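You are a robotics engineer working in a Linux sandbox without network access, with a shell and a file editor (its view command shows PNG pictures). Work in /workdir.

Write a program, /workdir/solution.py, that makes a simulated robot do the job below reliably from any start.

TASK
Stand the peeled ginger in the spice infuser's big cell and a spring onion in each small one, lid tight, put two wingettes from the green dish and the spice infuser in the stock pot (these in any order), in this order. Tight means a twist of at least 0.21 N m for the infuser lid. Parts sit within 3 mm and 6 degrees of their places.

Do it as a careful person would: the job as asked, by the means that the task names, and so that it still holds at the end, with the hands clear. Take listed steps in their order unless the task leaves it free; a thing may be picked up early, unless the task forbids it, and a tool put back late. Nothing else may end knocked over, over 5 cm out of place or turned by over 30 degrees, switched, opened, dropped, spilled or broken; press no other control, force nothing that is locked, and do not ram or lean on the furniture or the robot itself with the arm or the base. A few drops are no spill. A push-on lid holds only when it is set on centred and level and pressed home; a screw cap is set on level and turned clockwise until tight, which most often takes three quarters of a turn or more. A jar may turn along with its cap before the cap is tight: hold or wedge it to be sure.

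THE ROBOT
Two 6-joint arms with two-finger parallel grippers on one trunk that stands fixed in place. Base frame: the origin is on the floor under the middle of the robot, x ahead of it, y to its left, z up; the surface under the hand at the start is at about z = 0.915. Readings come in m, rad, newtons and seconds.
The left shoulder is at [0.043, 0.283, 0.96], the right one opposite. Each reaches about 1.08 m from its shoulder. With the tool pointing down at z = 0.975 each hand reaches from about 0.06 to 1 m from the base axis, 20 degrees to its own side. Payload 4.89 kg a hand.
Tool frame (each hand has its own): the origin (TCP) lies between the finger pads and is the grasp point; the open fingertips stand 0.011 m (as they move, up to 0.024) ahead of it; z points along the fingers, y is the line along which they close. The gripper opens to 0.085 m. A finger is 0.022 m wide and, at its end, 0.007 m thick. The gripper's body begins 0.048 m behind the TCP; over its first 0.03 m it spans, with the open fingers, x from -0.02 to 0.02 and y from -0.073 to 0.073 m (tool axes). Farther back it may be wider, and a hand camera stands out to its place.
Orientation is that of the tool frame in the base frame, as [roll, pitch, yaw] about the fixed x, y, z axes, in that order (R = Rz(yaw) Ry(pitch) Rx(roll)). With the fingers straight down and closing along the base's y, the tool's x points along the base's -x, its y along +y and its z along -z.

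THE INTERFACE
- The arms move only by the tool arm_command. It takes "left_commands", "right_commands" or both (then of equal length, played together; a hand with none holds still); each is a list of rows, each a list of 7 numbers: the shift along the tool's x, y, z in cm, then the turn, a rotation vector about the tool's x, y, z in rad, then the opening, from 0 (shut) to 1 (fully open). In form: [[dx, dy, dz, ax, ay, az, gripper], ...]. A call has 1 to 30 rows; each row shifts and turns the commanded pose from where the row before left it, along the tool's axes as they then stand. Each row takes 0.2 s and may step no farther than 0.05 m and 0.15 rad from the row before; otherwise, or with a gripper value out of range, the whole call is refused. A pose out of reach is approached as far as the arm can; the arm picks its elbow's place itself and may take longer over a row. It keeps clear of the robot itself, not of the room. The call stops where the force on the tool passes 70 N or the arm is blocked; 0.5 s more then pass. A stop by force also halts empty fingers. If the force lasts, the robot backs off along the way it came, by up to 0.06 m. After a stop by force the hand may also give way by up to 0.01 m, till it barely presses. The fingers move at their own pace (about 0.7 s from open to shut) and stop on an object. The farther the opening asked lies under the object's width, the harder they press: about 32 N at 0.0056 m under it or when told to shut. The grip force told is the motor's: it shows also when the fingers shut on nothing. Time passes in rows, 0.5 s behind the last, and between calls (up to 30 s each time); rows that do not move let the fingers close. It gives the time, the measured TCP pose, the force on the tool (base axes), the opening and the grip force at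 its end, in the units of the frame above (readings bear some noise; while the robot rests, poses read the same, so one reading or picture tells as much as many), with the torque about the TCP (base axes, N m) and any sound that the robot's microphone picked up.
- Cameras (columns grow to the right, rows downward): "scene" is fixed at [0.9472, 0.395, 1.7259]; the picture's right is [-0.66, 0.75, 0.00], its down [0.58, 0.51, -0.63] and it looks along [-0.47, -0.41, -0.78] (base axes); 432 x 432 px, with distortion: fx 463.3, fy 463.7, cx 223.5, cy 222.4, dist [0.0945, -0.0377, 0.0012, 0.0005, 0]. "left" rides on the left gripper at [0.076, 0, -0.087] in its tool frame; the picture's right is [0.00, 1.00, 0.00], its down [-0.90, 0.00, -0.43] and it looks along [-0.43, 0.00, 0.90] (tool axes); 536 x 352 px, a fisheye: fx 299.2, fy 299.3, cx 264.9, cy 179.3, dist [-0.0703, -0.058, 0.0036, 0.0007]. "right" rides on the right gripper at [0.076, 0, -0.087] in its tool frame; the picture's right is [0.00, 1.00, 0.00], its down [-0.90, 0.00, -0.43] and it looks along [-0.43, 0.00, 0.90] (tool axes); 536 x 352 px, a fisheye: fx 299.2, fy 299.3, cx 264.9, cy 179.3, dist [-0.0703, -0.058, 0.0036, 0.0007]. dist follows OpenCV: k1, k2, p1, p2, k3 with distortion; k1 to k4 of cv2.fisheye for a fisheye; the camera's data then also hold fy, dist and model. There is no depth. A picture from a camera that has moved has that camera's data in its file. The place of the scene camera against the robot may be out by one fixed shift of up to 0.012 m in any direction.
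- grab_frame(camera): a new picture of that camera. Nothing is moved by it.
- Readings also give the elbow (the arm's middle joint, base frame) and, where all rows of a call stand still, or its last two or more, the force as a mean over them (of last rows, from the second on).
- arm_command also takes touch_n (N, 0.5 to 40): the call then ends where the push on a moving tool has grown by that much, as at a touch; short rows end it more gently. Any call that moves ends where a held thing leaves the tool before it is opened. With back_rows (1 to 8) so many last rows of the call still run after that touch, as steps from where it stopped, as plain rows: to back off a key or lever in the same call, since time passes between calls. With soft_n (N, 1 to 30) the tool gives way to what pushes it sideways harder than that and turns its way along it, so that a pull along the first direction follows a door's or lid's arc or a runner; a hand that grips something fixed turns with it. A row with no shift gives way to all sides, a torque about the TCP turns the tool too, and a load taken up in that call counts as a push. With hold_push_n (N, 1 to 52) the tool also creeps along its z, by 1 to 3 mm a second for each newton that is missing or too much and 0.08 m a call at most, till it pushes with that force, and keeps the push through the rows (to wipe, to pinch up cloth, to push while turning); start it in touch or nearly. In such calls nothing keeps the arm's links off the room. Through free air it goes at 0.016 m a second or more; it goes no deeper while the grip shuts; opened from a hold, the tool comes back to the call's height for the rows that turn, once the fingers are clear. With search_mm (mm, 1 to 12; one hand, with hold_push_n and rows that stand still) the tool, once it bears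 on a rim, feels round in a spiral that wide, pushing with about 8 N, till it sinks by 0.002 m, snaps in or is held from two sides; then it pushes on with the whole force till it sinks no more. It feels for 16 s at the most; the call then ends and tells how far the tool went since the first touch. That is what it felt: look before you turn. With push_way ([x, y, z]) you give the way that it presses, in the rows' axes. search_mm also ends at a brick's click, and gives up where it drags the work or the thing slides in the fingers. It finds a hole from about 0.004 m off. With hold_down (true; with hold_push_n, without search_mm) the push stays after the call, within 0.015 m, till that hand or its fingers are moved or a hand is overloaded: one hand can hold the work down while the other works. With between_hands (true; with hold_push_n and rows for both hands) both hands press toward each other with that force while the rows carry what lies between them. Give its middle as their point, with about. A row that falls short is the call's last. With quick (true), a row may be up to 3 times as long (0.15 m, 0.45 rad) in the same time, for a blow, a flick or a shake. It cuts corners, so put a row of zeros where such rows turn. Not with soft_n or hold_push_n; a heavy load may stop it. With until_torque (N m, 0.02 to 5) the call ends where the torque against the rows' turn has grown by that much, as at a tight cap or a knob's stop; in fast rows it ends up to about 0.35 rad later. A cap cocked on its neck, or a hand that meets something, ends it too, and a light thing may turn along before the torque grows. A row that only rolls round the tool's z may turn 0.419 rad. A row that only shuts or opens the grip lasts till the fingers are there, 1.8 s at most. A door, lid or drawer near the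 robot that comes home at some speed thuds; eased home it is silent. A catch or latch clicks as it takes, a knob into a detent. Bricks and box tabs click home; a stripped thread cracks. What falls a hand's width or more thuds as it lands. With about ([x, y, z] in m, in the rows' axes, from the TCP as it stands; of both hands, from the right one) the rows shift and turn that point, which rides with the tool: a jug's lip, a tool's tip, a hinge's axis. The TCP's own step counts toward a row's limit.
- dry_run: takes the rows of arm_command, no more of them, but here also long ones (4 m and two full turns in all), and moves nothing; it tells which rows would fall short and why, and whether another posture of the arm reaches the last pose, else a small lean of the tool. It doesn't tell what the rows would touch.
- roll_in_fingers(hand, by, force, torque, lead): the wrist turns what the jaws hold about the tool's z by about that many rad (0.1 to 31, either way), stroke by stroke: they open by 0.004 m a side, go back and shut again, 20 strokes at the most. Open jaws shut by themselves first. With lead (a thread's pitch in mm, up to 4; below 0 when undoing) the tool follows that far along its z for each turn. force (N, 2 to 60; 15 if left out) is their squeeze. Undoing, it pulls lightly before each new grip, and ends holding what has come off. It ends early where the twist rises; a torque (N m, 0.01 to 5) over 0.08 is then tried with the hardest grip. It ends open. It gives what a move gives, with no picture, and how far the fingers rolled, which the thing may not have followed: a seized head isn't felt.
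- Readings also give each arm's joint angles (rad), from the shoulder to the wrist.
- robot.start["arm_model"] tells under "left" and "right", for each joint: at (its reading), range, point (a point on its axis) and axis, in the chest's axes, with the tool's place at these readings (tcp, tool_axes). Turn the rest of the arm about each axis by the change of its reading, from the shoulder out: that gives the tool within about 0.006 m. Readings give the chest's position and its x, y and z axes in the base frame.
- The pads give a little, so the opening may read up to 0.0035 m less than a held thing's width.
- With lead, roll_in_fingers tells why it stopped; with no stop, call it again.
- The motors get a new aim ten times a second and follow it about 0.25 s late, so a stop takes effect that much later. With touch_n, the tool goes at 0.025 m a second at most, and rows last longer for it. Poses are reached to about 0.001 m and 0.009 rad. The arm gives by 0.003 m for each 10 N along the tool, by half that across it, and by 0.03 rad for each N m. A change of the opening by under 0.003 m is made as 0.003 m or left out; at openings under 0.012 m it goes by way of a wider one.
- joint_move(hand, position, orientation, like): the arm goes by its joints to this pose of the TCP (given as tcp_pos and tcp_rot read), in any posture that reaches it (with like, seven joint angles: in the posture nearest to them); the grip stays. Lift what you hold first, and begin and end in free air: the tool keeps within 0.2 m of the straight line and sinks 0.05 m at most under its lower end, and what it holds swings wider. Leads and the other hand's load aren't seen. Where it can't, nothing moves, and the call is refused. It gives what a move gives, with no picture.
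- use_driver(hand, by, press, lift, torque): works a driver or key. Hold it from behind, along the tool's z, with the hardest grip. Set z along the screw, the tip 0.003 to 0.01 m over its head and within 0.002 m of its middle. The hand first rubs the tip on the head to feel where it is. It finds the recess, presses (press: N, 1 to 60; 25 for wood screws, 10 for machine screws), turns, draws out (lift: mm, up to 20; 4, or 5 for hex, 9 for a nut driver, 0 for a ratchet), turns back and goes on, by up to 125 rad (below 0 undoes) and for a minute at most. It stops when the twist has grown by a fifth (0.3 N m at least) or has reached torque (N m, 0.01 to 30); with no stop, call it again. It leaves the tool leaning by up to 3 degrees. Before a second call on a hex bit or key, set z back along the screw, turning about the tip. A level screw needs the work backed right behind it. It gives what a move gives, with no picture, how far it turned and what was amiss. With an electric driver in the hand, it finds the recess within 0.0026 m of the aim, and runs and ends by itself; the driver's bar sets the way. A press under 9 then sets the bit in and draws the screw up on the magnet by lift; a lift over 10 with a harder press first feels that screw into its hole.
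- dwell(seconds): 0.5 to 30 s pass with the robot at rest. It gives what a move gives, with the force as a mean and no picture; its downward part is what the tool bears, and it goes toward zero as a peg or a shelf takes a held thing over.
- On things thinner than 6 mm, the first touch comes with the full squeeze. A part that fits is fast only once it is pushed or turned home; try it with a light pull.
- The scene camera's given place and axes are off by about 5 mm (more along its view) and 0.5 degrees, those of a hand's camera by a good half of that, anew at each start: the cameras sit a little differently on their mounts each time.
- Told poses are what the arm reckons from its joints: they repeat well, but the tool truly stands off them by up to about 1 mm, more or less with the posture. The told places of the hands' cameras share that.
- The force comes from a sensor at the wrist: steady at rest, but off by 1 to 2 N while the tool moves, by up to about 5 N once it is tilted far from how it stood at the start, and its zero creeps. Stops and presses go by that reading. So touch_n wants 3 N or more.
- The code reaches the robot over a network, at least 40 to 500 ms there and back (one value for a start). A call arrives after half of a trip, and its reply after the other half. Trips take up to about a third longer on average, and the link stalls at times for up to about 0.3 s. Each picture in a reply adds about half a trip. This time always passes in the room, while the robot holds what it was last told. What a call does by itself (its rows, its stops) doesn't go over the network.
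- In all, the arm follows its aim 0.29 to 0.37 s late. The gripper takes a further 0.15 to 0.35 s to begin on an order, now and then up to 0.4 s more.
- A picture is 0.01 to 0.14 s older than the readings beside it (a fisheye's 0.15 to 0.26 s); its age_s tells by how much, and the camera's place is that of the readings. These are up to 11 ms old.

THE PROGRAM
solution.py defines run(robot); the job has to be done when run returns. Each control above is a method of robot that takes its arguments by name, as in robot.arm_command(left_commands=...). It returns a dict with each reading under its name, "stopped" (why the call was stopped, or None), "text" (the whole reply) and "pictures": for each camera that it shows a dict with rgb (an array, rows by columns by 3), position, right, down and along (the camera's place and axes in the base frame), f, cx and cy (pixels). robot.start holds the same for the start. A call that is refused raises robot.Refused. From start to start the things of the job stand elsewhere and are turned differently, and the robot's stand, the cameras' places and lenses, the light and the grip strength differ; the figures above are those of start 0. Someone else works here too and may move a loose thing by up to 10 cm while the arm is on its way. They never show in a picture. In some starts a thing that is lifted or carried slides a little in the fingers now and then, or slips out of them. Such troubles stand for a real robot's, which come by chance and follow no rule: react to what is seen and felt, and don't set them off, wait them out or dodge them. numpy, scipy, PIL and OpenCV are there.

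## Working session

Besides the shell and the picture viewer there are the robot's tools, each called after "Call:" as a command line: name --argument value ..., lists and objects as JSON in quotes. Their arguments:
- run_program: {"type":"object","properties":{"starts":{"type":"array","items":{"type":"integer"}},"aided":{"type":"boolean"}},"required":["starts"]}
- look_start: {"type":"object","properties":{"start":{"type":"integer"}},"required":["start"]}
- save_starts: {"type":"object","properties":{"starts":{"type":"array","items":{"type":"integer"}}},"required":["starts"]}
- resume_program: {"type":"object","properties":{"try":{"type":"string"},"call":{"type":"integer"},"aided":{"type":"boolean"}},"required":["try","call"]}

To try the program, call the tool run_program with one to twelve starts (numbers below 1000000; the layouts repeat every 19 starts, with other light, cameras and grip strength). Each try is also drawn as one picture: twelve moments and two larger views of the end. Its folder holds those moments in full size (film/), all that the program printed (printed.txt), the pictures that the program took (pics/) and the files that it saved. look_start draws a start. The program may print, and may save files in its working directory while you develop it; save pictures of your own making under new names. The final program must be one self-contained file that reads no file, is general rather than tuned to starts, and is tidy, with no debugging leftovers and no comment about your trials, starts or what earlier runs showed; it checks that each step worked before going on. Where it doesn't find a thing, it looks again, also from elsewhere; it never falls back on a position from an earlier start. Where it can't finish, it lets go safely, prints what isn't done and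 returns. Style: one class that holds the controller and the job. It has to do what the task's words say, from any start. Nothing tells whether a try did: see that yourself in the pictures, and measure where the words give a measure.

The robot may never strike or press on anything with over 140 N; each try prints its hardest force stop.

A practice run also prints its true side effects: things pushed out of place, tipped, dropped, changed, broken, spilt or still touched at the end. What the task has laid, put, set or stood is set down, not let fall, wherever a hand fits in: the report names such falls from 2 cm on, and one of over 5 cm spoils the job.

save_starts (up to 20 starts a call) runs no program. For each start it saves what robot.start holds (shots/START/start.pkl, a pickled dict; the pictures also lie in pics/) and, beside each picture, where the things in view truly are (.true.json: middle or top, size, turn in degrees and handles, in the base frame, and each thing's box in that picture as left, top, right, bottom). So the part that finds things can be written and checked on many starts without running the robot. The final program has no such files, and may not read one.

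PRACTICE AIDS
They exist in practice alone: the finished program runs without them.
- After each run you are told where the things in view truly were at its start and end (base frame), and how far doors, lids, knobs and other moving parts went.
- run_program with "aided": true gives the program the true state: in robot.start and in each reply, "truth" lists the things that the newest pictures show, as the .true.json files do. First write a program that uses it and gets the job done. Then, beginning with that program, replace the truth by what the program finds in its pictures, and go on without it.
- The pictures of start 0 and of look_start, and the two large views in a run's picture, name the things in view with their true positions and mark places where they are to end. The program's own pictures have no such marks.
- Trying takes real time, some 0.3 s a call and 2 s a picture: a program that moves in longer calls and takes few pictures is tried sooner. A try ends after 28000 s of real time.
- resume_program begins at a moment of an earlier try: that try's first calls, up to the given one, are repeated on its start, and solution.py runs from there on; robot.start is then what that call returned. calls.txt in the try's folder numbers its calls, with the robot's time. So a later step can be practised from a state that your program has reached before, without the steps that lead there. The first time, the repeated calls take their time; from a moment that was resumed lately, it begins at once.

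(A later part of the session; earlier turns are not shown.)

```bash
cd /workdir && sed -n 292,415p dev/p3_job.py
```

```text
        raise RuntimeError('the fingers did not get a hold')

    def let_go(self, hand, by=0.012):
        opening = min(self.tool(hand).opening + by, WIDE_OPEN)
        self.load[hand] = None
        for _ in range(3):
            self.set_fingers(hand, opening)
            if self.tool(hand).opening > opening - 0.004:
                return

    def plan_grasp(self, hand, thing, cost=None):
        options = grasps(thing)
        for option in options if cost else ():
            option.cost += cost(option)
        return self.choose(hand, options, ignore=thing)

    def pick(self, hand, thing, cost=None):
        """Look at the thing from close by until it is where it was expected, then grip it."""
        self.make_room_for(hand)
        settled = False
        for _ in range(6):
            grasp = self.plan_grasp(hand, thing, cost)
            if grasp is None:
                self.things.sort(key=lambda other: other is thing)
                raise RuntimeError(f'the {hand} hand cannot get at the {thing.kind}')
            position, lookout = grasp.positions
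            if settled and np.allclose(grasp.axes, self.aim[hand].axes, atol=0.2):
                break
            self.aim[hand].opening = grasp.opening
            self.go(hand, lookout, grasp.axes)
            self.forget(thing)
            seen = self.spot(self.look(hand), thing.kind, thing.xy, 0.025)
            settled = seen is not None and gap(seen.xy, thing.xy) < 0.008
            thing = seen or self.seek(hand, thing.kind, thing.xy)
        else:
            raise RuntimeError(f'the {thing.kind} does not stay in one place')
        short = self.lower(hand, position, grasp.axes)
        if short > 0.005:
            raise RuntimeError(f'the fingers met something on their way to the {thing.kind}')
        if self.reading['stopped']:
            self.rise(hand, 0.002)
        self.grip(hand, grasp.width, gently=thing.kind in (*PIECES, 'wingette'))
        self.forget(thing)
        position[2] = self.tool(hand).position[2]
        self.load[hand] = load_of(grasp)
        return self.load[hand]

    def free_places(self, kind):
        """Places where a thing may be set down, the handiest first."""
        if kind == 'wingette':
            places = [xy for xy in spots(self.board.xy, 0.06, 0.02) if inset(self.board, xy) > 0.042]
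        else:
            places = [self.bench + [x, y] for x in (0, -0.03, 0.03) for y in np.arange(-4, 8) * 0.03]
            places = [xy for xy in places if inset(self.board, xy) < -0.05]
        return sorted(places, key=lambda xy: gap(xy, self.bench))

    def set_down(self, hand, cost=lambda yaw: 0.0):
        """Stand the load on a free place and let go of it."""
        load, options = self.load[hand], []
        for xy, yaw in product(self.free_places(load.kind), wrap(all_round(16))):
            foot = at(xy, self.ground(xy))
            position, axes = placing(load, foot, yaw)
            crowd = sum(max(0.075 - outside(thing, xy), 0) for thing in self.things)
            options.append(Record(positions=[position, position + UP * 0.05], axes=axes, foot=foot,
                                  balls=self.balls(hand),
                                  cost=10 * gap(xy, self.bench) + 100 * crowd + cost(yaw)))
        option = self.choose(hand, options)
        if option is None:
            raise RuntimeError(f'there is no room for the {load.kind}')
        self.go(hand, option.positions[0] + UP * 0.022, option.axes)
        self.lower(hand, option.positions[0] - UP * 0.006, option.axes, touch=3, careful=0.018)
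        self.check_load(hand)
        self.let_go(hand, 0.016)
        self.rise(hand, 0.04)
        return self.note(make_thing(load.kind, option.foot, option.axes @ load.axes))

    def seat(self, hand, position, axes, depth):
        """Lower the load into a fit of that depth; where it lands on an edge, feel round."""
        for shift in np.vstack([np.zeros(3), circle(0.0014, count=6)[[0, 3, 1, 4, 2, 5]],
                                circle(0.0028, count=4)]):
            self.move(hand, (at(position + shift, self.aim[hand].position[2]), axes, 0.005),
                      (position + shift + UP * max(depth - 0.01, 0), axes, 0.0015),
                      (position + shift, axes, 0.004), touch_n=3)
            self.check_load(hand)
            short = self.tool(hand).position[2] - position[2]
            if short < 0.45 * depth:
                return
            self.rise(hand, 0.004)
            if short > depth + 0.003:
                break
        raise RuntimeError(f'the {self.load[hand].kind} does not go into its place')

    # ------------------------------------------------------------ filling the infuser

    def shift_infuser(self, infuser):
        """Stand the infuser on the free counter, where both hands can get at it."""
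        azimuth = self.azimuth('left', self.bench)

        def unturnable(grasp):
            roll = wrap(yaw_and_lean(grasp.axes)[0] - grasp.thing.yaw - azimuth)
            return max(abs(roll) - 2.6, 0)

        self.pick('left', infuser, unturnable)
        self.set_down('left', cost=abs)

    def bring_infuser(self):
        self.take_stock()
        self.shift_infuser(self.seek('left', 'infuser', *self.rings))

    def view_infuser(self):
        """A close view of the open infuser and its pose; it is first moved out of any crowd."""
        infuser = self.known('infuser') or self.seek('left', 'infuser', self.bench)
        if any(outside(thing, infuser.xy) < 0.06 for thing in self.things if thing is not infuser):
            self.shift_infuser(infuser)
        for _ in range(3):
            infuser = self.known('infuser')
            yaw = self.azimuth('left', infuser.xy) + 0.6
            self.aim['left'].opening = WIDE_OPEN
            self.go('left', at(infuser.xy + 0.05 * heading(yaw), RIM + 0.05), tool_axes(yaw))
            view = self.look('left')
            seen = self.spot(view, 'infuser', infuser.xy, 0.02)
            if seen:
                return view, seen
            self.seek('left', 'infuser', infuser.xy)
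```

```bash
cd /workdir && cat dev/p1_head.py
```

```text
"""Fill the spice infuser, screw its lid tight, and put it and two wingettes in the stock pot.

The left hand works at the board and the dish. The right hand holds the infuser
against the final twist and serves the pot. Lengths are in m, angles in rad.
"""
from itertools import chain, combinations, product
from types import SimpleNamespace as Record

import cv2
import numpy as np
from scipy import ndimage
from scipy.optimize import least_squares, minimize
from scipy.spatial.transform import Rotation

HANDS = ('left', 'right')
WIDE_OPEN = 0.085
FULL_STRETCH = 0.805
ARM_GIVE = 0.0003  # per newton along the tool
HAND_CAMERA = np.array([0.076, 0.0, -0.087])
UP = np.array([0.0, 0.0, 1.0])

# Heights in the base frame.
COUNTER = 0.915
BOARD = COUNTER + 0.008
DISH_FLOOR = COUNTER + 0.005
DIVIDERS = COUNTER + 0.053
RIM = COUNTER + 0.059
LID_LOOSE = COUNTER + 0.054
LID_TIGHT = COUNTER + 0.051
POT_FLOOR = COUNTER + 0.005
POT_RIM = COUNTER + 0.175
CANISTER_TOP = COUNTER + 0.151
CRUISE = COUNTER + 0.135

# Each loose thing: its half widths, its height, and how far over its foot the fingertips grip.
SHAPES = {
    'ginger': Record(radii=(0.008, 0.015), height=0.049, pinch=0.034),
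    'onion': Record(radii=(0.0065, 0.0065), height=0.049, pinch=0.034),
    'lid': Record(radii=(0.03, 0.03), height=0.028, pinch=0.0155),
    'infuser': Record(radii=(0.027, 0.027), height=0.06, pinch=0.036),
    'closed infuser': Record(radii=(0.03, 0.03), height=0.079, pinch=0.067),
    'wingette': Record(radii=(0.038, 0.017), height=0.022, pinch=0.003),
}
PIECES = ('ginger', 'onion')
LID_RADIUS, SKIRT_HEIGHT, KNOB_RADIUS = 0.03, 0.0115, 0.011
POT_INSIDE, POT_OUTSIDE = 0.11, 0.13

# What goes in each cell, its bearing from the middle small cell, its distance from the axis.
CELLS = [Record(kind='ginger', bearing=np.pi, out=0.0118)]
CELLS += [Record(kind='onion', bearing=turn * np.pi / 3, out=0.0164) for turn in (-1, 0, 1)]

# The sides of the two flat things, and the height at which their outlines show.
SLABS = {'board': (0.13, 0.18, BOARD), 'dish': (0.125, 0.135, DISH_FLOOR + 0.004)}

# The counter's colour as (warm, tint), by which the cameras' white balance is set.
COUNTER_COLOUR = (0.28, 0.12)

# The twist in N m that the lid has to bear: the 0.21 asked for, with a margin for the sensor.
TIGHT = 0.33


# ---------------------------------------------------------------- geometry

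def at(xy, z):
    return np.array([xy[0], xy[1], z], float)


def heading(angle):
    return np.array([np.cos(angle), np.sin(angle)]).T


def bearing(vector):
    return np.arctan2(vector[1], vector[0])


def gap(a, b):
    return float(np.hypot(a[0] - b[0], a[1] - b[1]))


def wrap(angle, period=2 * np.pi):
    return (angle + period / 2) % period - period / 2


def turned(vector):
    return cv2.Rodrigues(np.array(vector, float))[0]


def turn_between(first, second):
    return Rotation.from_matrix(first.T @ second).as_rotvec()


def all_round(count):
    return np.arange(count) * 2 * np.pi / count


def circle(radius, z=0.0, count=48):
    return np.c_[heading(all_round(count)) * radius, np.full(count, z)]


def grid(centre, z, half, step):
    """Points of a level square; rows run along x and columns along y."""
    ticks = np.arange(-round(half / step), round(half / step) + 1) * step
    x, y = np.meshgrid(centre[0] + ticks, centre[1] + ticks, indexing='ij')
    return np.stack([x, y, np.full_like(x, z)], -1)


def spots(centre, half, step):
    return grid(centre, 0, half, step)[..., :2].reshape(-1, 2)


def outline(kind, count=32):
    """The lower and upper edge of a thing in its own frame, whose origin is its foot."""
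    shape = SHAPES[kind]
    return np.vstack([circle(np.array(shape.radii), z, count) for z in (0, shape.height)])


def make_thing(kind, foot, axes, **more):
    """A loose thing in a pose. Seen from above, it lies within radius of the line xy +- spine."""
    points = foot + outline(kind) @ axes.T
    xy = points.mean(0)[:2]
    ways = np.linalg.svd(points[:, :2] - xy, full_matrices=False)[2]
    long, wide = ((points[:, :2] - xy) @ ways.T).max(0)
    return Record(kind=kind, foot=foot, axes=axes, yaw=bearing(axes[:, 0]), xy=xy,
                  tilt=np.arccos(np.clip(axes[2, 2], -1, 1)), top=points[:, 2].max(),
                  radius=wide, spine=ways[0] * (long - wide), **more)


def upended(thing):
    """The same thing with its head taken for its foot."""
    head = thing.foot + thing.axes[:, 2] * SHAPES[thing.kind].height
    return make_thing(thing.kind, head, thing.axes * [1, -1, -1])


def outside(thing, points):
    """How far the points lie outside the thing, as seen from above."""
    offsets = points[..., :2] - thing.xy
    along = np.clip(offsets @ thing.spine / (thing.spine @ thing.spine + 1e-9), -1, 1)
    return np.linalg.norm(offsets - along[..., None] * thing.spine, axis=-1) - thing.radius


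def cell_place(infuser, cell):
    return infuser.xy + heading(infuser.yaw + cell.bearing) * cell.out


# ---------------------------------------------------------------- hands and arms

def tool_axes(yaw, lean=(0.0, 0.0)):
    """Fingers down, the camera looking toward yaw, the fingertips swung toward lean."""
    return turned([lean[1], -lean[0], 0]) @ turned(UP * yaw) * [-1, 1, -1]


def yaw_and_lean(axes):
    z = axes[:, 2]
    lean = heading(bearing(z)) * np.arctan2(np.hypot(z[0], z[1]), -z[2])
    return bearing(-turned([-lean[1], lean[0], 0]) @ axes[:, 0]), lean


def fingertip(opening):
    """How far the fingertips stand ahead of the TCP."""
    return np.sqrt(0.0572 ** 2 - (opening / 2 - 0.0062) ** 2) - 0.0332


def posture(hand, position, axes):
    """The arm's azimuth, its stretch, its last joint's roll, and where its wrist joints are."""
    side = 1 if hand == 'left' else -1
    shoulder = np.array([0.06, 0.42 * side, 0.96])
    wrist = position - 0.242 * axes[:, 2] - shoulder
    azimuth = bearing(wrist) + side * np.arcsin(0.134 / max(np.hypot(*wrist[:2]), 0.14))
    across = at(heading(azimuth + np.pi / 2), 0)
    roll = np.arctan2(-across @ axes[:, 0], across @ axes[:, 1])
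    joints = wrist + axes[:, :2] @ heading(roll) * 0.1 + np.outer([0, 0.067, 0.134], side * across)
    return Record(azimuth=azimuth, stretch=np.linalg.norm(joints[-1]), roll=roll,
                  joints=shoulder + joints)


def reaches(hand, position, axes):
    arm = posture(hand, position, axes)
    return 0.22 < arm.stretch < FULL_STRETCH and abs(arm.roll) < 2.9


def within_reach(hand, position, axes):
    """The position, drawn toward the shoulder if the arm does not stretch that far."""
    for _ in range(3):
        arm = posture(hand, position, axes)
        excess = max(arm.stretch + 0.002 - FULL_STRETCH, 0)
        position = position - at(heading(arm.azimuth), 0) * 1.2 * excess
    return position


def path(hand, start, end, step):
    """Poses along a straight line, the wrist rolling the way round that its joint allows."""
    ends = []
    for position, axes in (start, end):
        arm = posture(hand, position, axes)
        yaw, lean = yaw_and_lean(axes)
        rolled = arm.azimuth + arm.roll
        ends.append(np.r_[position, rolled + wrap(yaw - rolled), lean])
    change = ends[1] - ends[0]
    count = max(np.linalg.norm(change[:3]) / step, (abs(change[3]) + np.hypot(*change[4:])) / 0.14)
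    return [(x[:3], tool_axes(x[3], x[4:])) for x in np.linspace(*ends, int(count) + 2)[1:]]


def hand_balls(opening):
    """The hand as balls (x, y, z, radius) in the tool frame."""
    tip = fingertip(opening)
    balls = [(0, 0, z, 0.044) for z in (-0.11, -0.15, -0.19, -0.24)]
    balls += [(0, 0, -0.07, 0.025), (0.083, 0, -0.1, 0.028), (0.055, 0, -0.12, 0.02)]
    for side in (-1, 1):
        balls += [(x, side * (opening / 2 + 0.004), tip - back, 0.005)
                  for x in (-0.007, 0.007) for back in (0.004, 0.018, 0.032)]
        balls += [(0, side * (opening / 2 + 0.01), tip - 0.052, 0.017),
                  (0, side * (0.033 + 0.27 * opening), -0.042, 0.019),
                  (0, side * 0.052, -0.066, 0.022), (0, side * 0.026, -0.07, 0.025)]
    return np.array(balls)


def loaded_balls(load):
    points = load.foot + outline(load.kind, 16) @ load.axes.T
    return np.vstack([hand_balls(load.width + 0.012), np.c_[points, np.zeros(32)]])


def clearances(hand, balls, position, axes, things):
    """The gap that the hand and the wrist keep from each thing; the pot is hollow."""
    points = np.vstack([position + balls[:, :3] @ axes.T, posture(hand, position, axes).joints])
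    radii = np.r_[balls[:, 3], [0.05] * 3]
    gaps = [1.0]
    for thing in things:
        out = outside(thing, points)
        if thing.kind == 'pot':
            out = np.maximum(out, POT_INSIDE - POT_OUTSIDE - out)
        over = points[:, 2] - thing.top
        apart = np.where((out > 0) & (over > 0), np.hypot(out, over), np.maximum(out, over))
        gaps.append((apart - radii).min())
    return np.array(gaps)


def best_option(hand, options, things):
    """The cheapest of the options whose positions the arm reaches with room to spare."""
    best, least = None, np.inf
    for option in sorted(options, key=lambda option: option.cost):
        if option.cost >= least:
            break
        gaps = 1.0
        for position in option.positions:
            gaps = np.minimum(gaps, clearances(hand, option.balls, position, option.axes, things))
            cost = option.cost + 4 * np.exp(-gaps / 0.006).sum()
            if gaps.min() < 0 or cost >= least or not reaches(hand, position, option.axes):
                break
        else:
            best, least = option, cost
    return best


def grasp_of(thing, yaw, lean):
    """The grip with this yaw and lean in the thing's frame, and a place to look at it from."""
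    shape = SHAPES[thing.kind]
    by_knob = thing.kind in ('lid', 'closed infuser')
    width = 2 * (KNOB_RADIUS if by_knob else np.linalg.norm(shape.radii * heading(yaw)[::-1]))
    opening = width + (0.016 if thing.kind == 'wingette' else 0.024)
    axes = thing.axes @ tool_axes(yaw, lean)
    position = thing.foot + thing.axes[:, 2] * shape.pinch - axes[:, 2] * fingertip(width)
    corner = 0.011 * abs(axes[2, 0]) + width / 2 * abs(axes[2, 1])
    if thing.tilt > 1:
        position[2] += max(corner + 0.002 - shape.radii[0], 0)
    else:
        position[2] += 0.6 * corner
    lookout = at(position - 0.02 * axes[:, 0], thing.top + min(0.025 + shape.height, 0.06))
    return Record(thing=thing, positions=[position, lookout], axes=axes, width=width,
                  opening=opening, balls=hand_balls(opening), cost=6 * np.hypot(*lean))


def grasps(thing):
    """Ways to grip a thing. One that lies is gripped at a slant, so that it can be stood up."""
    if thing.tilt > 1:
        right, wrong = [grasp_of(way, 0.0, (np.pi / 4, 0.0)) for way in (thing, upended(thing))]
        wrong.cost += 5 * (thing.kind == 'onion')
        return [right, wrong]
    leans = np.arange(-7, 8) / 10 if thing.kind == 'closed infuser' else np.arange(-5, 6) / 10
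    if thing.kind == 'wingette':
        return [grasp_of(thing, yaw, lean) for yaw in (0, np.pi)
                for lean in product(leans, 0.4 * leans)]
    yaws = (-np.pi / 2, np.pi / 2) if thing.kind == 'ginger' else all_round(24)
    return [grasp_of(thing, yaw, lean * heading(yaw)) for yaw, lean in product(yaws, leans)]


def load_of(grasp):
    """What the hand holds after that grasp, with its foot and its axes in the tool frame."""
    thing = grasp.thing
    return Record(kind=thing.kind, width=grasp.width, axes=grasp.axes.T @ thing.axes,
                  foot=(thing.foot - grasp.positions[0]) @ grasp.axes)


def placing(load, foot, yaw):
    """The tool's pose that stands the load upright with its foot there."""
    axes = turned(UP * yaw) @ load.axes.T
    return foot - axes @ load.foot, axes


def pot_options(pot, load, axes, heap, standing=None, tried=()):
    """The best places in the pot for the load with the hand in these axes, but for those tried.

    The infuser wants bare floor; a wingette wants a low spot near the middle, clear of the
    standing infuser. An option's positions lead from the floor up past the meat and over the rim.
    """
    balls, foot, pose = loaded_balls(load), axes @ load.foot, axes @ load.axes
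    radii = np.array(SHAPES[load.kind].radii)
    sole = np.vstack([circle(radii * share, count=16) for share in (0.45, 0.75, 0.9)]) @ pose.T
    z = POT_FLOOR - foot[2] - sole[:, 2].min()
    parts = balls[:, :3] @ axes.T + at(-foot, z)
    inside = parts[:, 2] < POT_RIM + 0.01
    places = spots(pot.xy, 0.072, 0.003)
    out = np.linalg.norm(places[:, None] + parts[inside, :2] - pot.xy, axis=2) + balls[inside, 3]
    places = places[out.max(1) < POT_INSIDE - 0.003]
    if standing:
        low = parts[:, 2] - 0.7 * balls[:, 3] < standing.top
        apart = outside(standing, places[:, None] + parts[low, :2]) - balls[low, 3]
        places = places[apart.min(1) > 0.003]
    for xy in tried:
        places = places[np.linalg.norm(places - xy, axis=1) > 0.012]
    if load.kind == 'wingette':
        fingers = np.array(list(product((-0.011, 0.011), (-0.026, 0.026), [0]))) @ pose.T
        meat = heap(places[:, None] + np.vstack([sole, *[fingers] * 2])[:, :2])
        costs = (14 * np.cbrt((meat ** 3).mean(1)) + 4 * np.hypot(*pose[:2, 2])
                 + 150 * np.maximum(np.linalg.norm(places - pot.xy, axis=1) - 0.025, 0))
    else:
        meat = heap(places[:, None] + sole[:, :2])
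        costs = 60 * np.sqrt(meat).mean(1) + 6 * np.hypot(*axes[:2, 2])
    for k in np.argsort(costs)[:30:10]:
        bottom = at(places[k] - foot[:2], z)
        top = at(bottom[:2] - 0.3 * (places[k] - pot.xy), z + POT_RIM + 0.022 - POT_FLOOR)
        way_out = np.linspace(bottom + UP * 0.06, within_reach('right', top, axes), 5)
        yield Record(positions=[bottom, *way_out], axes=axes, balls=balls, cost=costs[k],
                     xy=places[k])
```

```bash
cd /workdir && cat dev/p2_vision.py; cat dev/p4_dev.py
```

```text
# ---------------------------------------------------------------- cameras

def mounted(view, mount):
    """The view with its camera shifted and turned by mount, in the camera's own axes."""
    return Record(**{**vars(view), 'origin': view.origin + view.axes @ mount[:3],
                     'axes': view.axes @ turned(mount[3:])})


def make_view(picture, tuning, tool=None):
    """A picture with its camera, its colour measures and the pixels that no finger hides."""
    axes = np.array([picture[name] for name in ('right', 'down', 'along')]).T
    colour = cv2.GaussianBlur(np.asarray(picture['rgb'], np.float32), (0, 0), 0.7)
    red, green, blue = np.log(colour + 4).transpose(2, 0, 1)
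    view = Record(origin=np.array(picture['position'], float),
                  axes=Rotation.from_matrix(axes).as_matrix(),
                  matrix=np.array([[picture['f'], 0, picture['cx']],
                                   [0, picture['fy'], picture['cy']], [0, 0, 1]], float),
                  dist=np.array(picture['dist'], float), fisheye=picture['model'] == 'fisheye',
                  light=np.log(colour.mean(2) + 8), warm=red - green - tuning.cast[0],
                  tint=2 * green - red - blue - tuning.cast[1], tool=tool)
    view = mounted(view, tuning.mount)
    rows, columns = np.indices(red.shape)
    view.clear = np.float32(np.hypot(columns - picture['cx'], rows - picture['cy'])
                            < 0.85 * picture['f'])
    if tool is not None:
        tip, half = fingertip(tool.opening), tool.opening / 2
        boxes = [((-0.013, 0.013), (half - 0.001, half + 0.01), (tip + 0.001, tip - 0.05)),
                 ((-0.02, 0.02), (half - 0.004, half + 0.04), (tip - 0.036, -0.05)),
                 ((-0.02, 0.02), (0, 0.078), (-0.04, -0.075))]
        for box, side in product(boxes, (-1, 1)):
            corners = np.array(list(product(*box))) * [1, side, 1]
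            pixels = project(view, tool.position + corners @ tool.axes.T)
            cv2.fillConvexPoly(view.clear, cv2.convexHull(np.int32(pixels.round())), 0)
    return view


def project(view, points):
    x, y, z = np.moveaxis((points - view.origin) @ view.axes, -1, 0)
    k = view.dist
    if view.fisheye:
        radius = np.hypot(x, y) + 1e-12
        angle = np.minimum(np.arctan2(radius, z), 1.2)
        scale = angle * np.polyval([*k[::-1], 1], angle ** 2) / radius
        u, v = x * scale, y * scale
    else:
        x, y = x / z, y / z
        square = np.minimum(x * x + y * y, 1.0)
        scale = np.polyval([k[4], k[1], k[0], 1], square)
        u = x * scale + 2 * k[2] * x * y + k[3] * (square + 2 * x * x)
        v = y * scale + 2 * k[3] * x * y + k[2] * (square + 2 * y * y)
    return np.stack([u, v], -1) * np.diag(view.matrix)[:2] + view.matrix[:2, 2]


def on_plane(view, pixels, z):
    undistort = cv2.fisheye.undistortPoints if view.fisheye else cv2.undistortPoints
    flat = undistort(np.array(pixels, float).reshape(-1, 1, 2), view.matrix, view.dist)[:, 0]
    rays = np.c_[flat, np.ones(len(flat))] @ view.axes.T
    return view.origin + rays * (z - view.origin[2]) / np.minimum(rays[:, 2:], -0.05)


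def sample(image, pixels):
    flat = pixels.reshape(-1, 2)
    values = ndimage.map_coordinates(np.asarray(image, np.float32), flat.T[::-1], order=1)
    return values.reshape(pixels.shape[:-1])


def hides(thing, view, xy):
    """Whether that tall thing stands on the place, or between it and the camera."""
    sight = np.linspace(at(xy, BOARD), view.origin, 40)
    return any(gap(point, thing.xy) < thing.radius for point in sight if point[2] < thing.top)


def grain_matches(views, centre, reach):
    """Pixel pairs at which two views show the same patch of the counter's grain."""
    step, half = 0.0008, 16
    points = grid(centre, COUNTER, 0.14, step)
    grains, usable, matches = [], [], []
    for view in views:
        pixels = project(view, points)
        light = sample(view.light, pixels)
        grain = cv2.GaussianBlur(light, (0, 0), 0.8) - cv2.GaussianBlur(light, (0, 0), 5)
        grains.append(np.clip(grain, -0.15, 0.15))
        usable.append(ndimage.minimum_filter(sample(view.clear, pixels), 2 * half + 9) > 0.9)
    wide = half + reach
    ticks = range(wide, len(points) - wide, 20)
    for i, j in combinations(range(len(views)), 2):
        first, second = [], []
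        for r, c in product(ticks, ticks):
            if not (usable[i][r, c] and usable[j][r, c]):
                continue
            fit = cv2.matchTemplate(grains[j][r - wide:r + wide + 1, c - wide:c + wide + 1],
                                    grains[i][r - half:r + half + 1, c - half:c + half + 1],
                                    cv2.TM_CCOEFF_NORMED)
            u, v = np.unravel_index(fit.argmax(), fit.shape)
            if fit[u, v] > 0.55 and 0 < min(u, v) and max(u, v) < 2 * reach:
                fine = [(a - b) / (2 * (a + b - 2 * m) - 1e-9)
                        for a, m, b in (fit[u - 1:u + 2, v], fit[u, v - 1:v + 2])]
                first.append(points[r, c])
                second.append(points[r, c] + at(np.add([u, v], fine) - reach, 0) * step)
        if first:
            matches.append((i, project(views[i], np.array(first)),
                            j, project(views[j], np.array(second))))
    return matches


def find_mount(views, centre):
    """How a hand camera truly sits: the correction that makes its views of the counter agree."""
    def misfit(mount):
        moved = [mounted(view, mount) for view in views]
        apart = [on_plane(moved[i], a, COUNTER) - on_plane(moved[j], b, COUNTER)
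                 for i, a, j, b in matches]
        return np.r_[np.concatenate(apart)[:, :2].ravel(), np.repeat(mount, 100) * 0.03]

    mount = np.zeros(6)
    for reach, scale in ((22, 0.0015), (4, 0.0003)):
        matches = grain_matches([mounted(view, mount) for view in views], centre, reach)
        if sum(len(match[1]) for match in matches) < 60:
            return None
        fit = least_squares(misfit, mount, loss='cauchy', f_scale=scale, x_scale=0.003, gtol=None)
        mount = fit.x
    return mount if np.median(np.abs(fit.fun)) < 0.0006 else None


# ---------------------------------------------------------------- finding things by colour

def find_cast(view, points):
    """By how much the camera's colours are off, going by points that mostly show the counter."""
    pixels = project(view, points)
    pixels = pixels[sample(view.clear, pixels) > 0.9]
    return np.median([sample(view.warm, pixels), sample(view.tint, pixels)], 1) - COUNTER_COLOUR


def colour_of(view, kind):
    """A picture that is positive where the view has the colour of that kind of thing."""
    warm, tint = view.warm, view.tint
    bright = view.light - np.percentile(view.light[view.clear > 0], 30)
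    tests = {'onion': (tint - warm - 0.3, 0.2 - warm, tint + 2.4 * warm),
             'ginger': (tint - 0.38, warm - 0.2),
             'dish': (tint - 0.3, 0.1 - warm, 0.7 - tint - 2 * warm),
             'board': (bright - 0.75, 0.3 - tint, 0.38 - warm),
             'steel': (bright - 0.4, 0.4 - np.abs(tint)),
             'canister': (warm - 0.75, -0.3 - tint),
             'wingette': (bright - 0.45, warm - 0.4 * tint)}
    return np.min(tests[kind], 0)


def colour_share(views, kind, points):
    """For each point, the share of the views that show it and have that colour there."""
    seen, hits = 0.0, 0.0
    for view in views:
        pixels = project(view, points)
        seen = seen + sample(view.clear, pixels)
        hits = hits + sample(view.clear * (colour_of(view, kind) > 0), pixels)
    return hits / np.maximum(seen, 1)


def find_slab(view, kind):
    """The board or the dish, as a rectangle of its colour and size: its middle and its corners."""
    def fit(yaw):
        axes = turned(UP * yaw)[:2, :2]
        out = (np.abs(offsets @ axes) - halves).max(-1)
        inner, outer = (np.abs(out - margin) < 0.003 for margin in (-0.004, 0.004))
        scores = cv2.filter2D(share, -1, np.float32(inner / inner.sum() - outer / outer.sum()))
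        xy = points.reshape(-1, 3)[scores.argmax(), :2]
        corners = xy + halves * [[1, 1], [-1, 1], [-1, -1], [1, -1]] @ axes.T
        return Record(xy=xy, corners=np.float32(corners), score=scores.max())

    step, (*sides, z) = 0.002, SLABS[kind]
    halves, offsets = np.array(sides) / 2, grid((0, 0), 0, 0.124, step)[..., :2]
    points = grid((0.7, 0.1), z, 0.45, step)
    share = np.float32(colour_share([view], kind, points))
    slab = max(map(fit, all_round(90) / 2), key=lambda slab: slab.score)
    return slab if slab.score > 0.0 else None


def inset(slab, xy):
    """How far the point lies inside the slab's edge."""
    return cv2.pointPolygonTest(slab.corners, (float(xy[0]), float(xy[1])), True)


def find_canister(views, near):
    """The tall red salt canister, which the hands have to keep clear of."""
    layers = np.array([grid(near, z, 0.3, 0.004) for z in np.linspace(BOARD, CANISTER_TOP, 8)])
    share = ndimage.gaussian_filter(colour_share(views, 'canister', layers).mean(0), 5)
    best = np.unravel_index(share.argmax(), share.shape)
    if share[best] < 0.3:
        return None
    return Record(kind='canister', xy=layers[0][best][:2], spine=np.zeros(2), radius=0.048,
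                  top=CANISTER_TOP)


def blobs(view, kind, strictness):
    """Whole patches of that colour, each with its middle and its extent in 32 directions."""
    score = np.minimum(colour_of(view, kind) - strictness, view.clear - 0.1)
    mask = cv2.morphologyEx(np.uint8(cv2.resize(score, None, fx=2, fy=2) > 0), cv2.MORPH_OPEN,
                            cv2.getStructuringElement(cv2.MORPH_ELLIPSE, (7, 7)))
    ways = circle(1, count=32)[:, :2]
    well_clear = ndimage.minimum_filter(view.clear, 3, mode='constant')
    for edge in cv2.findContours(mask, cv2.RETR_EXTERNAL, cv2.CHAIN_APPROX_NONE)[0]:
        pixels = edge[:, 0] / 2 - 0.25
        if cv2.contourArea(edge) > 120 and sample(well_clear, pixels).min() > 0.5:
            yield Record(middle=pixels.mean(0), ways=ways, extent=(pixels @ ways.T).max(0))


def outline_misfit(view, blob, points):
    """By how many pixels the points stand out over the blob, in each direction."""
    return (project(view, points) @ blob.ways.T).max(0) - blob.extent


def fit_piece(view, blob, kind, tilt, yaw, ground):
    """The piece with that tilt whose outline comes nearest to the blob's."""
    def pose(x):
        axes = turned(UP * x[2]) @ turned([0, tilt, 0])
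        return at(x, level) - axes[:, 2] * shape.height / 2, axes

    def misfit(x):
        foot, axes = pose(x)
        return np.r_[outline_misfit(view, blob, foot + edges @ axes.T) + x[3], 2 * x[3]]

    shape, edges = SHAPES[kind], outline(kind)
    rise = shape.radii[0] if tilt else shape.height / 2
    level = ground(on_plane(view, blob.middle, BOARD + rise)[0]) + rise
    middle = on_plane(view, blob.middle, level)[0]
    fit = least_squares(misfit, [*middle[:2], yaw, 0], loss='soft_l1', max_nfev=25,
                        x_scale=[0.001, 0.001, 0.1, 1])
    pixel = np.linalg.norm(middle - view.origin) / view.matrix[0, 0]
    return make_thing(kind, *pose([*fit.x[:2], wrap(fit.x[2], np.pi)]),
                      misfit=pixel * np.sqrt(np.mean(fit.fun ** 2)))


def find_pieces(view, kind, ground):
    """Pieces of ginger or onion, standing or lying; ground(xy) is the height under them.

    Ever stricter tests of colour part a piece from its mirror image in the steel.
    """
    pieces = []
    for blob in (blob for level in (0, 0.12, 0.24, 0.36) for blob in blobs(view, kind, level)):
        middles = [at(piece.xy, (piece.foot[2] + piece.top) / 2) for piece in pieces]
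        if any(gap(on_plane(view, blob.middle, middle[2])[0], middle) < 0.02 for middle in middles):
            continue
        piece = min((fit_piece(view, blob, kind, tilt, yaw, ground)
                     for tilt, yaw in product((0, np.pi / 2), (0.0, 1.0, 2.0))),
                    key=lambda piece: piece.misfit * (1 + piece.tilt / 3))
        if piece.misfit < 0.0016:
            ends = piece.foot + np.outer([0.1, 0.9], piece.axes[:, 2]) * SHAPES[kind].height
            foot, head = sample(view.tint, project(view, ends))
            pieces.append(upended(piece) if piece.tilt > 1 and foot > head else piece)
    return pieces


def find_foot(view, load):
    """Where the foot of a held piece truly is in the tool frame, by its edge against the counter."""
    def shade_at(margin):
        ring = circle(np.add(SHAPES[load.kind].radii, margin)) @ load.axes.T
        points = view.tool.position + (feet[:, None] + ring[ring[:, 0] > 0]) @ view.tool.axes.T
        return sample(shade, project(view, points)).mean(1)

    shade = np.minimum(view.tint, 0.6) + view.light / 2
    feet = load.foot + np.outer(np.linspace(-0.01, 0.01, 81), [1, 0, 0])
    edge = shade_at(-0.0012) - shade_at(0.0012)
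    return feet[edge.argmax()] if edge.max() > 0.12 else None


def find_wingettes(view, near, half, ground):
    """Wingettes round a place, the most wingette-like first."""
    step, (long, wide) = 0.001, SHAPES['wingette'].radii
    points = grid(near, ground(near) + SHAPES['wingette'].height / 2, half + 0.05, step)
    redness = np.interp(sample(2 * view.warm + view.tint, project(view, points)), [0.4, 1.1], [0, 1])
    flesh = np.float32(redness * colour_share([view], 'wingette', points))
    offsets = grid((0, 0), 0, 0.052, step)[..., :2]
    yaws = np.radians(np.arange(-90, 90, 4))
    scores = []
    for yaw in yaws:
        along, across = offsets @ heading(yaw), offsets @ heading(yaw + np.pi / 2)
        body = np.abs(along / long) ** 2.4 + np.abs(across / wide) ** 2.4 < 1
        halo = (np.hypot(along / (long + 0.012), across / (wide + 0.012)) < 1) & ~body
        scores.append(cv2.filter2D(flesh, -1, np.float32(body / body.sum() - halo / halo.sum())))
    best_yaws = yaws[np.argmax(scores, 0)]
    return [make_thing('wingette', at(points[spot], ground(points[spot])),
                       turned(UP * best_yaws[spot]), score=score)
            for spot, score in peaks(np.max(scores, 0), 25, 0.2 + half / 2)
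            if gap(points[spot], near) < half]


def heap_in_pot(view, pot):
    """A function that tells, from 0 to 1, how much meat shows at points in the pot."""
    step, half = 0.002, 0.13
    points = grid(pot.xy, POT_FLOOR + 0.025, half, step)
    pixels = project(view, points)
    meat = ndimage.gaussian_filter(sample(view.light + 2 * view.warm - view.tint / 2, pixels), 1)
    inside = np.linalg.norm(points[..., :2] - pot.xy, axis=-1) < 0.105
    heap = np.interp(meat, np.percentile(meat[inside], [45, 95]), [0, 1]) * inside
    return lambda places: sample(heap, (places[..., 1::-1] - pot.xy[::-1] + half) / step)


# ---------------------------------------------------------------- finding things by their edges

def peaks(score, apart, least):
    """Local maxima over least with their scores, the highest first."""
    tops = np.argwhere((score == ndimage.maximum_filter(score, 2 * apart + 1)) & (score > least))
    return sorted(((tuple(top), score[tuple(top)]) for top in tops), key=lambda peak: -peak[1])


def ring_places(views, near, half, z, inner, outer, step):
    """Middles of level rings whose edges lie between two radii, the clearest first."""
    points = grid(near, z, half + outer, step)
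    offsets = grid((0, 0), 0, outer + step, step)
    radius = np.hypot(offsets[..., 0], offsets[..., 1])
    twice = 2 * np.arctan2(offsets[..., 1], offsets[..., 0])
    band = (radius >= inner) & (radius <= outer)
    total = 0.0
    for view in views:
        pixels = project(view, points)
        dx, dy = np.gradient(cv2.GaussianBlur(sample(view.light, pixels), (0, 0), 0.7))
        weight = ndimage.minimum_filter(sample(view.clear, pixels), 5) / (dx ** 2 + dy ** 2 + 0.002)
        score = sum(cv2.filter2D(part * weight, -1, np.float32(wave * band / band.sum()),
                                 borderType=cv2.BORDER_CONSTANT)
                    for part, wave in ((dx ** 2 - dy ** 2, np.cos(twice)),
                                       (2 * dx * dy, np.sin(twice))))
        slack = 2 * round((0.003 if view.fisheye else 0.015) / step) + 1
        total = total + 0.8 * ndimage.maximum_filter(score, slack) + 0.2 * score
    return [points[spot][:2] for spot, _ in peaks(total, round(0.015 / step), 0.1)]


def contrast(view, points, others):
    """How much lighter points are than others, between -1 and 1, and 0 where hidden."""
    first, second = project(view, points), project(view, others)
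    shown = sample(view.clear, first) * sample(view.clear, second) > 0.99
    return np.tanh((sample(view.light, first) - sample(view.light, second)) / 0.3) * shown


def climb(score, guess, steps):
    """The nearby maximum of score and its value."""
    simplex = np.vstack([guess, guess + np.diag(steps)])
    fit = minimize(lambda x: -score(x), guess, method='Nelder-Mead',
                   options={'initial_simplex': simplex, 'xatol': 1e-4, 'fatol': 1e-4})
    return fit.x, -fit.fun


def spokes(hub, angles, aside=0.0):
    """Points along the tops of dividers at those angles, or along lines beside them."""
    ways = np.stack([np.cos(angles), np.sin(angles), 0 * angles], -1)[..., None, :]
    return (at(hub, DIVIDERS) + ways * np.linspace(0.005, 0.021, 17)[:, None]
            + np.cross(UP, ways) * aside)


def divider_score(view, hub, yaws):
    """How clearly the dividers show as light lines, for each of these yaws of the infuser."""
    angles = np.add.outer(yaws, np.radians([-90, -30, 30, 90]))
    left, right = (contrast(view, spokes(hub, angles), spokes(hub, angles, aside))
                   for aside in (0.0017, -0.0017))
    return (np.minimum(left, right) + left + right).mean((-1, -2)) / 3


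def big_cell_bearing(view, hub, yaw):
    """The dividers look much alike after a sixth of a turn; find the half that has none."""
    angles = yaw + all_round(6) + np.pi / 6
    light = np.array([sample(view.light, project(view, spokes(hub, angles, aside)))
                      for aside in np.linspace(-0.0028, 0.0028, 9)])
    edges = np.abs(np.median(np.diff(light, 2, axis=0), -1)).sum(0)
    plain = 2 * colour_share([view], 'ginger', spokes(hub, angles)).mean(-1) - np.log(edges + 0.03)
    return wrap(angles[np.argmax(plain + np.roll(plain, 1))] - np.pi / 6)


def fit_infuser(view, guess):
    """The open infuser by its rim and dividers; yaw points to the middle small cell."""
    def rim_score(x):
        crest = at(x, RIM) + circle(0.0255, count=72)
        return np.mean([contrast(view, crest, at(x, RIM) + circle(radius, count=72))
                        for radius in (0.0231, 0.0279)])

    centre, rim = climb(rim_score, max(spots(guess, 0.003, 0.0015), key=rim_score), [0.001] * 2)
    yaws, hubs = np.radians(np.arange(-180, 180, 2)), spots(centre, 0.0014, 0.0007)
    scores = np.array([divider_score(view, hub, yaws) for hub in hubs])
    hub, yaw = np.unravel_index(scores.argmax(), scores.shape)
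    x, dividers = climb(lambda x: divider_score(view, x, x[2]), np.r_[hubs[hub], yaws[yaw]],
                        [0.0005, 0.0005, 0.02])
    axes = turned(UP * (big_cell_bearing(view, x, x[2]) + np.pi))
    return make_thing('infuser', at((centre + x[:2]) / 2, COUNTER), axes, rim=rim, dividers=dividers)


def find_infuser(view, near, half):
    places = ring_places([view], near, half, RIM, 0.023, 0.028, 0.0008)[:3]
    fits = (fit_infuser(view, xy) for xy in places)
    return next((fit for fit in fits if fit.rim > 0.3 and fit.dividers > 0.15), None)


def cell_content(view, infuser, cell):
    """Where the top of the piece in that cell is, and how far it is turned; or None."""
    def edge(x, margin):
        ring = circle(0.93 * np.array(SHAPES[cell.kind].radii) + margin)
        return at(x, DIVIDERS) + ring @ turned(UP * (infuser.yaw + x[2])).T

    def score(x):
        inner, outer = (sample(shade, project(view, edge(x, margin))) for margin in (-0.001, 0.001))
        return np.tanh(inner - outer).mean()

    shade = view.light + view.tint
    starts = product(spots(cell_place(infuser, cell), 0.003, 0.0015), (0.0, -0.15, 0.15))
    x, value = climb(score, max((at(*start) for start in starts), key=score), [0.001, 0.001, 0.05])
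    if value < 0.2 or colour_share([view], cell.kind, edge(x, -0.003)).mean() < 0.6:
        return None
    return Record(xy=x[:2], turn=x[2], score=value)


def lid_score(view, foot, axes):
    """How much clearer edges show across the rims of the skirt and the knob than along them."""
    total = 0.0
    for radius, height, weight in ((LID_RADIUS, SKIRT_HEIGHT, 0.65),
                                   (KNOB_RADIUS, SHAPES['lid'].height - 0.001, 0.35)):
        rim = foot + circle(radius, height, 72) @ axes.T
        out = circle(0.0008, count=72) @ axes.T
        across, along = (np.mean(np.abs(contrast(view, rim - way, rim + way)) ** 0.7)
                         for way in (out, np.roll(out, 18, 0)))
        total += weight * (across - 0.7 * along)
    return total


def find_lid(views, near, half, floor):
    """The lid, knob up, at about that height. With two views, also its height and tilt."""
    def score(x):
        axes = turned([x[3], x[4], 0])
        foot = x[:3] - axes[:, 2] * SKIRT_HEIGHT
        return np.mean([lid_score(view, foot, axes) for view in views])

    z = floor + SKIRT_HEIGHT
    fits = []
    for xy in ring_places(views[-1:], near, half, z, 0.028, 0.032, 0.0008)[:3]:
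        if colour_share(views[-1:], 'steel', at(xy, z) + circle(0.021)).mean() < 0.3:
            continue
        sight = (at(xy, z) - views[-1].origin) / (z - views[-1].origin[2])
        if len(views) == 1:
            starts = spots(xy, 0.003, 0.001)
            start = max(starts, key=lambda x: score(np.r_[x, z, 0, 0]))
            x, value = climb(lambda x: score(np.r_[x, z, 0, 0]), start, [0.001] * 2)
            fits.append((np.r_[x, z, 0, 0], value))
            continue
        tilts = np.vstack([[0, 0], circle(0.23, count=8)[:, :2]])
        starts = [max((np.r_[spot + sight * rise, tilt] for rise in (-0.008, -0.003, 0.0)
                       for spot in grid(xy, z, 0.0015, 0.0015).reshape(-1, 3)), key=score)
                  for tilt in tilts]
        for start in [starts[0]] + sorted(starts[1:], key=score)[-2:]:
            fits.append(climb(score, start, [0.001, 0.001, 0.002, 0.05, 0.05]))
    x, value = max(fits, key=lambda fit: fit[1], default=(None, 0))
    if value < 0.27:
        return None
    axes = turned([x[3], x[4], 0])
    return make_thing('lid', x[:3] - axes[:, 2] * SKIRT_HEIGHT, axes, score=value)


def find_pot(view, near, half):
    """The stock pot by its rim, whose light and dark bands run truly round its middle."""
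    def rim_score(xy):
        pixels = project(view, at(xy, POT_RIM) + rings)
        steps = np.diff(sample(shade, pixels), axis=0)
        edges = np.tanh(steps / 0.1) * sample(view.clear, pixels).min(0)
        return edges.mean(1).std() + np.abs(edges).mean(1).std()

    shade = view.light + view.warm
    rings = np.array([circle(radius, count=90) for radius in np.arange(0.104, 0.134, 0.0015)])
    fits = [climb(rim_score, max(spots(xy, 0.01, 0.002), key=rim_score), [0.001] * 2)
            for xy in ring_places([view], near, half, POT_RIM, 0.111, 0.128, 0.002)[:2]]
    xy, score = max(fits, key=lambda fit: fit[1], default=(None, 0))
    if score < 0.19:
        return None
    return Record(kind='pot', xy=xy, spine=np.zeros(2), radius=POT_OUTSIDE, top=POT_RIM, score=score)




import pickle, time, traceback, inspect
np.set_printoptions(precision=4, suppress=True, linewidth=200, legacy='1.25')
import builtins
LOG = open('log.txt', 'w')
def print(*a):
    builtins.print(*a, file=LOG, flush=True)
    if str(a[0]).startswith(('Trouble', 'Not done', 'Done', 'Traceback', 'EXP', 'The inf')): builtins.print(' '.join(map(str, a))[-300:])
class Rec:
    def __init__(s, robot):
        s.r = robot; s.start = robot.start; s.Refused = robot.Refused; s.truth = robot.start.get('truth'); s.n = 0; s.rel = 0
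    def __getattr__(s, name):
        def call(**kw):
            r = getattr(s.r, name)(**kw); s.n += 1
            if r.get('truth'): s.truth = r['truth']
            T = {t['name']: t for t in r.get('truth') or [] if 'centre' in t}; I, G = T.get('spice infuser'), T.get('peeled ginger piece')
            if I and G and gap(I['centre'], G['centre']) < 0.03 and 'yaw' in I and 'yaw' in G:
                now = np.r_[turned(UP * -np.radians(I['yaw'])) @ np.subtract(G['centre'], I['centre']) * 1000, wrap(G['yaw'] - I['yaw'], 180), G['tilt'], I['tilt']]
                if np.abs(now - s.rel).max() > 1.5: s.rel = now; print('     GINGER', s.n, now.round(0), I['centre'])
            if name == 'grab_frame': s.pic = r['pictures'][kw['camera']]
            extra = [l for l in r['text'].split('\n') if l and not l.startswith(('left', 'right', 'chest', 'time', 'stopped in'))] if name != 'grab_frame' else []
            if extra: print('     TEXT', s.n, extra)
            return r
        return call
class Dev(Cook):
    shots = []; states = {}
    def say(s, *a): print(f'[{s.robot.n} {s.reading["time"]:.0f}s]', *a)
    def true(s, thing):
        name = {'ginger': 'peeled ginger piece', 'onion': 'spring onion piece', 'lid': 'infuser lid', 'infuser': 'spice infuser', 'closed infuser': 'spice infuser', 'wingette': 'wingette', 'pot': 'stock pot'}[thing.kind]
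        T = [t for t in s.robot.truth or [] if t['name'] == name and 'centre' in t]
        if not T: return ''
        t = min(T, key=lambda t: gap(t['centre'], thing.xy))
        return f"err {np.round((thing.xy - t['centre'][:2]) * 1000, 1)} true z {t['centre'][2]} yaw {t.get('yaw')} tilt {t.get('tilt')}"
    def look(s, camera):
        v = super().look(camera)
        s.shots.append(dict(pic=s.robot.pic, tool=v.tool and vars(v.tool), mount=s.tuning[camera].mount.copy(), cast=s.tuning[camera].cast.copy(), truth=s.robot.truth, cam=camera, n=s.robot.n,
            load=s.load.get(camera) and dict(vars(s.load[camera])), tag='/'.join(f.function for f in inspect.stack()[1:7] if f.function not in ('look_at', 'attempt', 'run', '<lambda>', 'inner'))))
        return v
    def spot(s, view, kind, near, half):
        t = super().spot(view, kind, near, half)
        s.say('  spot', kind, t and (t.xy, 'yaw', round(np.degrees(t.yaw)), 'tilt', round(t.tilt, 2), {k: round(float(getattr(t, k)), 4) for k in ('rim', 'dividers', 'score', 'misfit') if hasattr(t, k)}, s.true(t)))
        if kind == 'infuser' and t and not s.load['left']: print('        cells', [(lambda r: r and (round(gap(r.xy, cell_place(t, c)) * 1000, 1), round(np.degrees(r.turn)), round(float(r.score), 2)))(cell_content(view, t, c)) for c in CELLS])
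        return t
    def play(s, hand, poses, **o):
        try: return super().play(hand, poses, **o)
        finally:
            r = s.reading
            if o or r['stopped'] or len(poses) == 1:
                s.say('    ', hand, [f.function for f in inspect.stack()[1:3]], len(poses), o, 'off', np.round((s.tool(hand).position - poses[-1][0]) * 1000, 1), 'z', r[hand + '_tcp_pos'][2], 'F', r[hand + '_force'], 'Mz', r[hand + '_moment'][2], 'w', r[hand + '_grip_width'], r[hand + '_grasp_force'], (r['stopped'] or '')[10:75])
            elif np.linalg.norm(s.tool(hand).position - poses[-1][0]) > 0.003: s.say('   SHORT', hand, s.tool(hand).position, poses[-1][0])
    def choose(s, hand, options, ignore=None):
        t = time.process_time(); o = super().choose(hand, options, ignore); f = inspect.stack()[1].function
        if f != 'look_at' or o is None: s.say('  choose', f, hand, o and (o.positions[0], yaw_and_lean(o.axes), 'cost', round(o.cost, 2), 'gap', round(clearances(hand, o.balls, o.positions[0], o.axes, [x for x in s.things if x is not ignore]).min(), 4)), f'{time.process_time() - t:.1f}s')
        return o
    def calibrate(s, hand):
        super().calibrate(hand); s.say('mount', hand, s.tuning[hand].mount * 1000, 'cast', s.tuning[hand].cast, [(t.kind, t.xy) for t in s.things], s.board.xy, s.dish.xy, s.bench)
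    def seat(s, hand, position, axes, depth):
        s.say('  seat foot', s.load[hand].foot * 1000); super().seat(hand, position, axes, depth)
    def attempt(s, step):
        s.say('STEP', step.__name__)
        s.states[s.robot.n] = pickle.dumps({k: v for k, v in vars(s).items() if k not in ('robot', 'reading')})
        return super().attempt(step)
EXPS = {}
def run(robot):
    d = Dev(Rec(robot))
    try:
        (EXPS.get('all') or EXPS.get(round(robot.start['pictures']['scene']['position'][0], 4), Dev.run))(d)
        d.look('scene')
    except Exception: print(traceback.format_exc())
    pickle.dump(d.shots, open('shots.pkl', 'wb')); pickle.dump(d.states, open('states.pkl', 'wb'))
```

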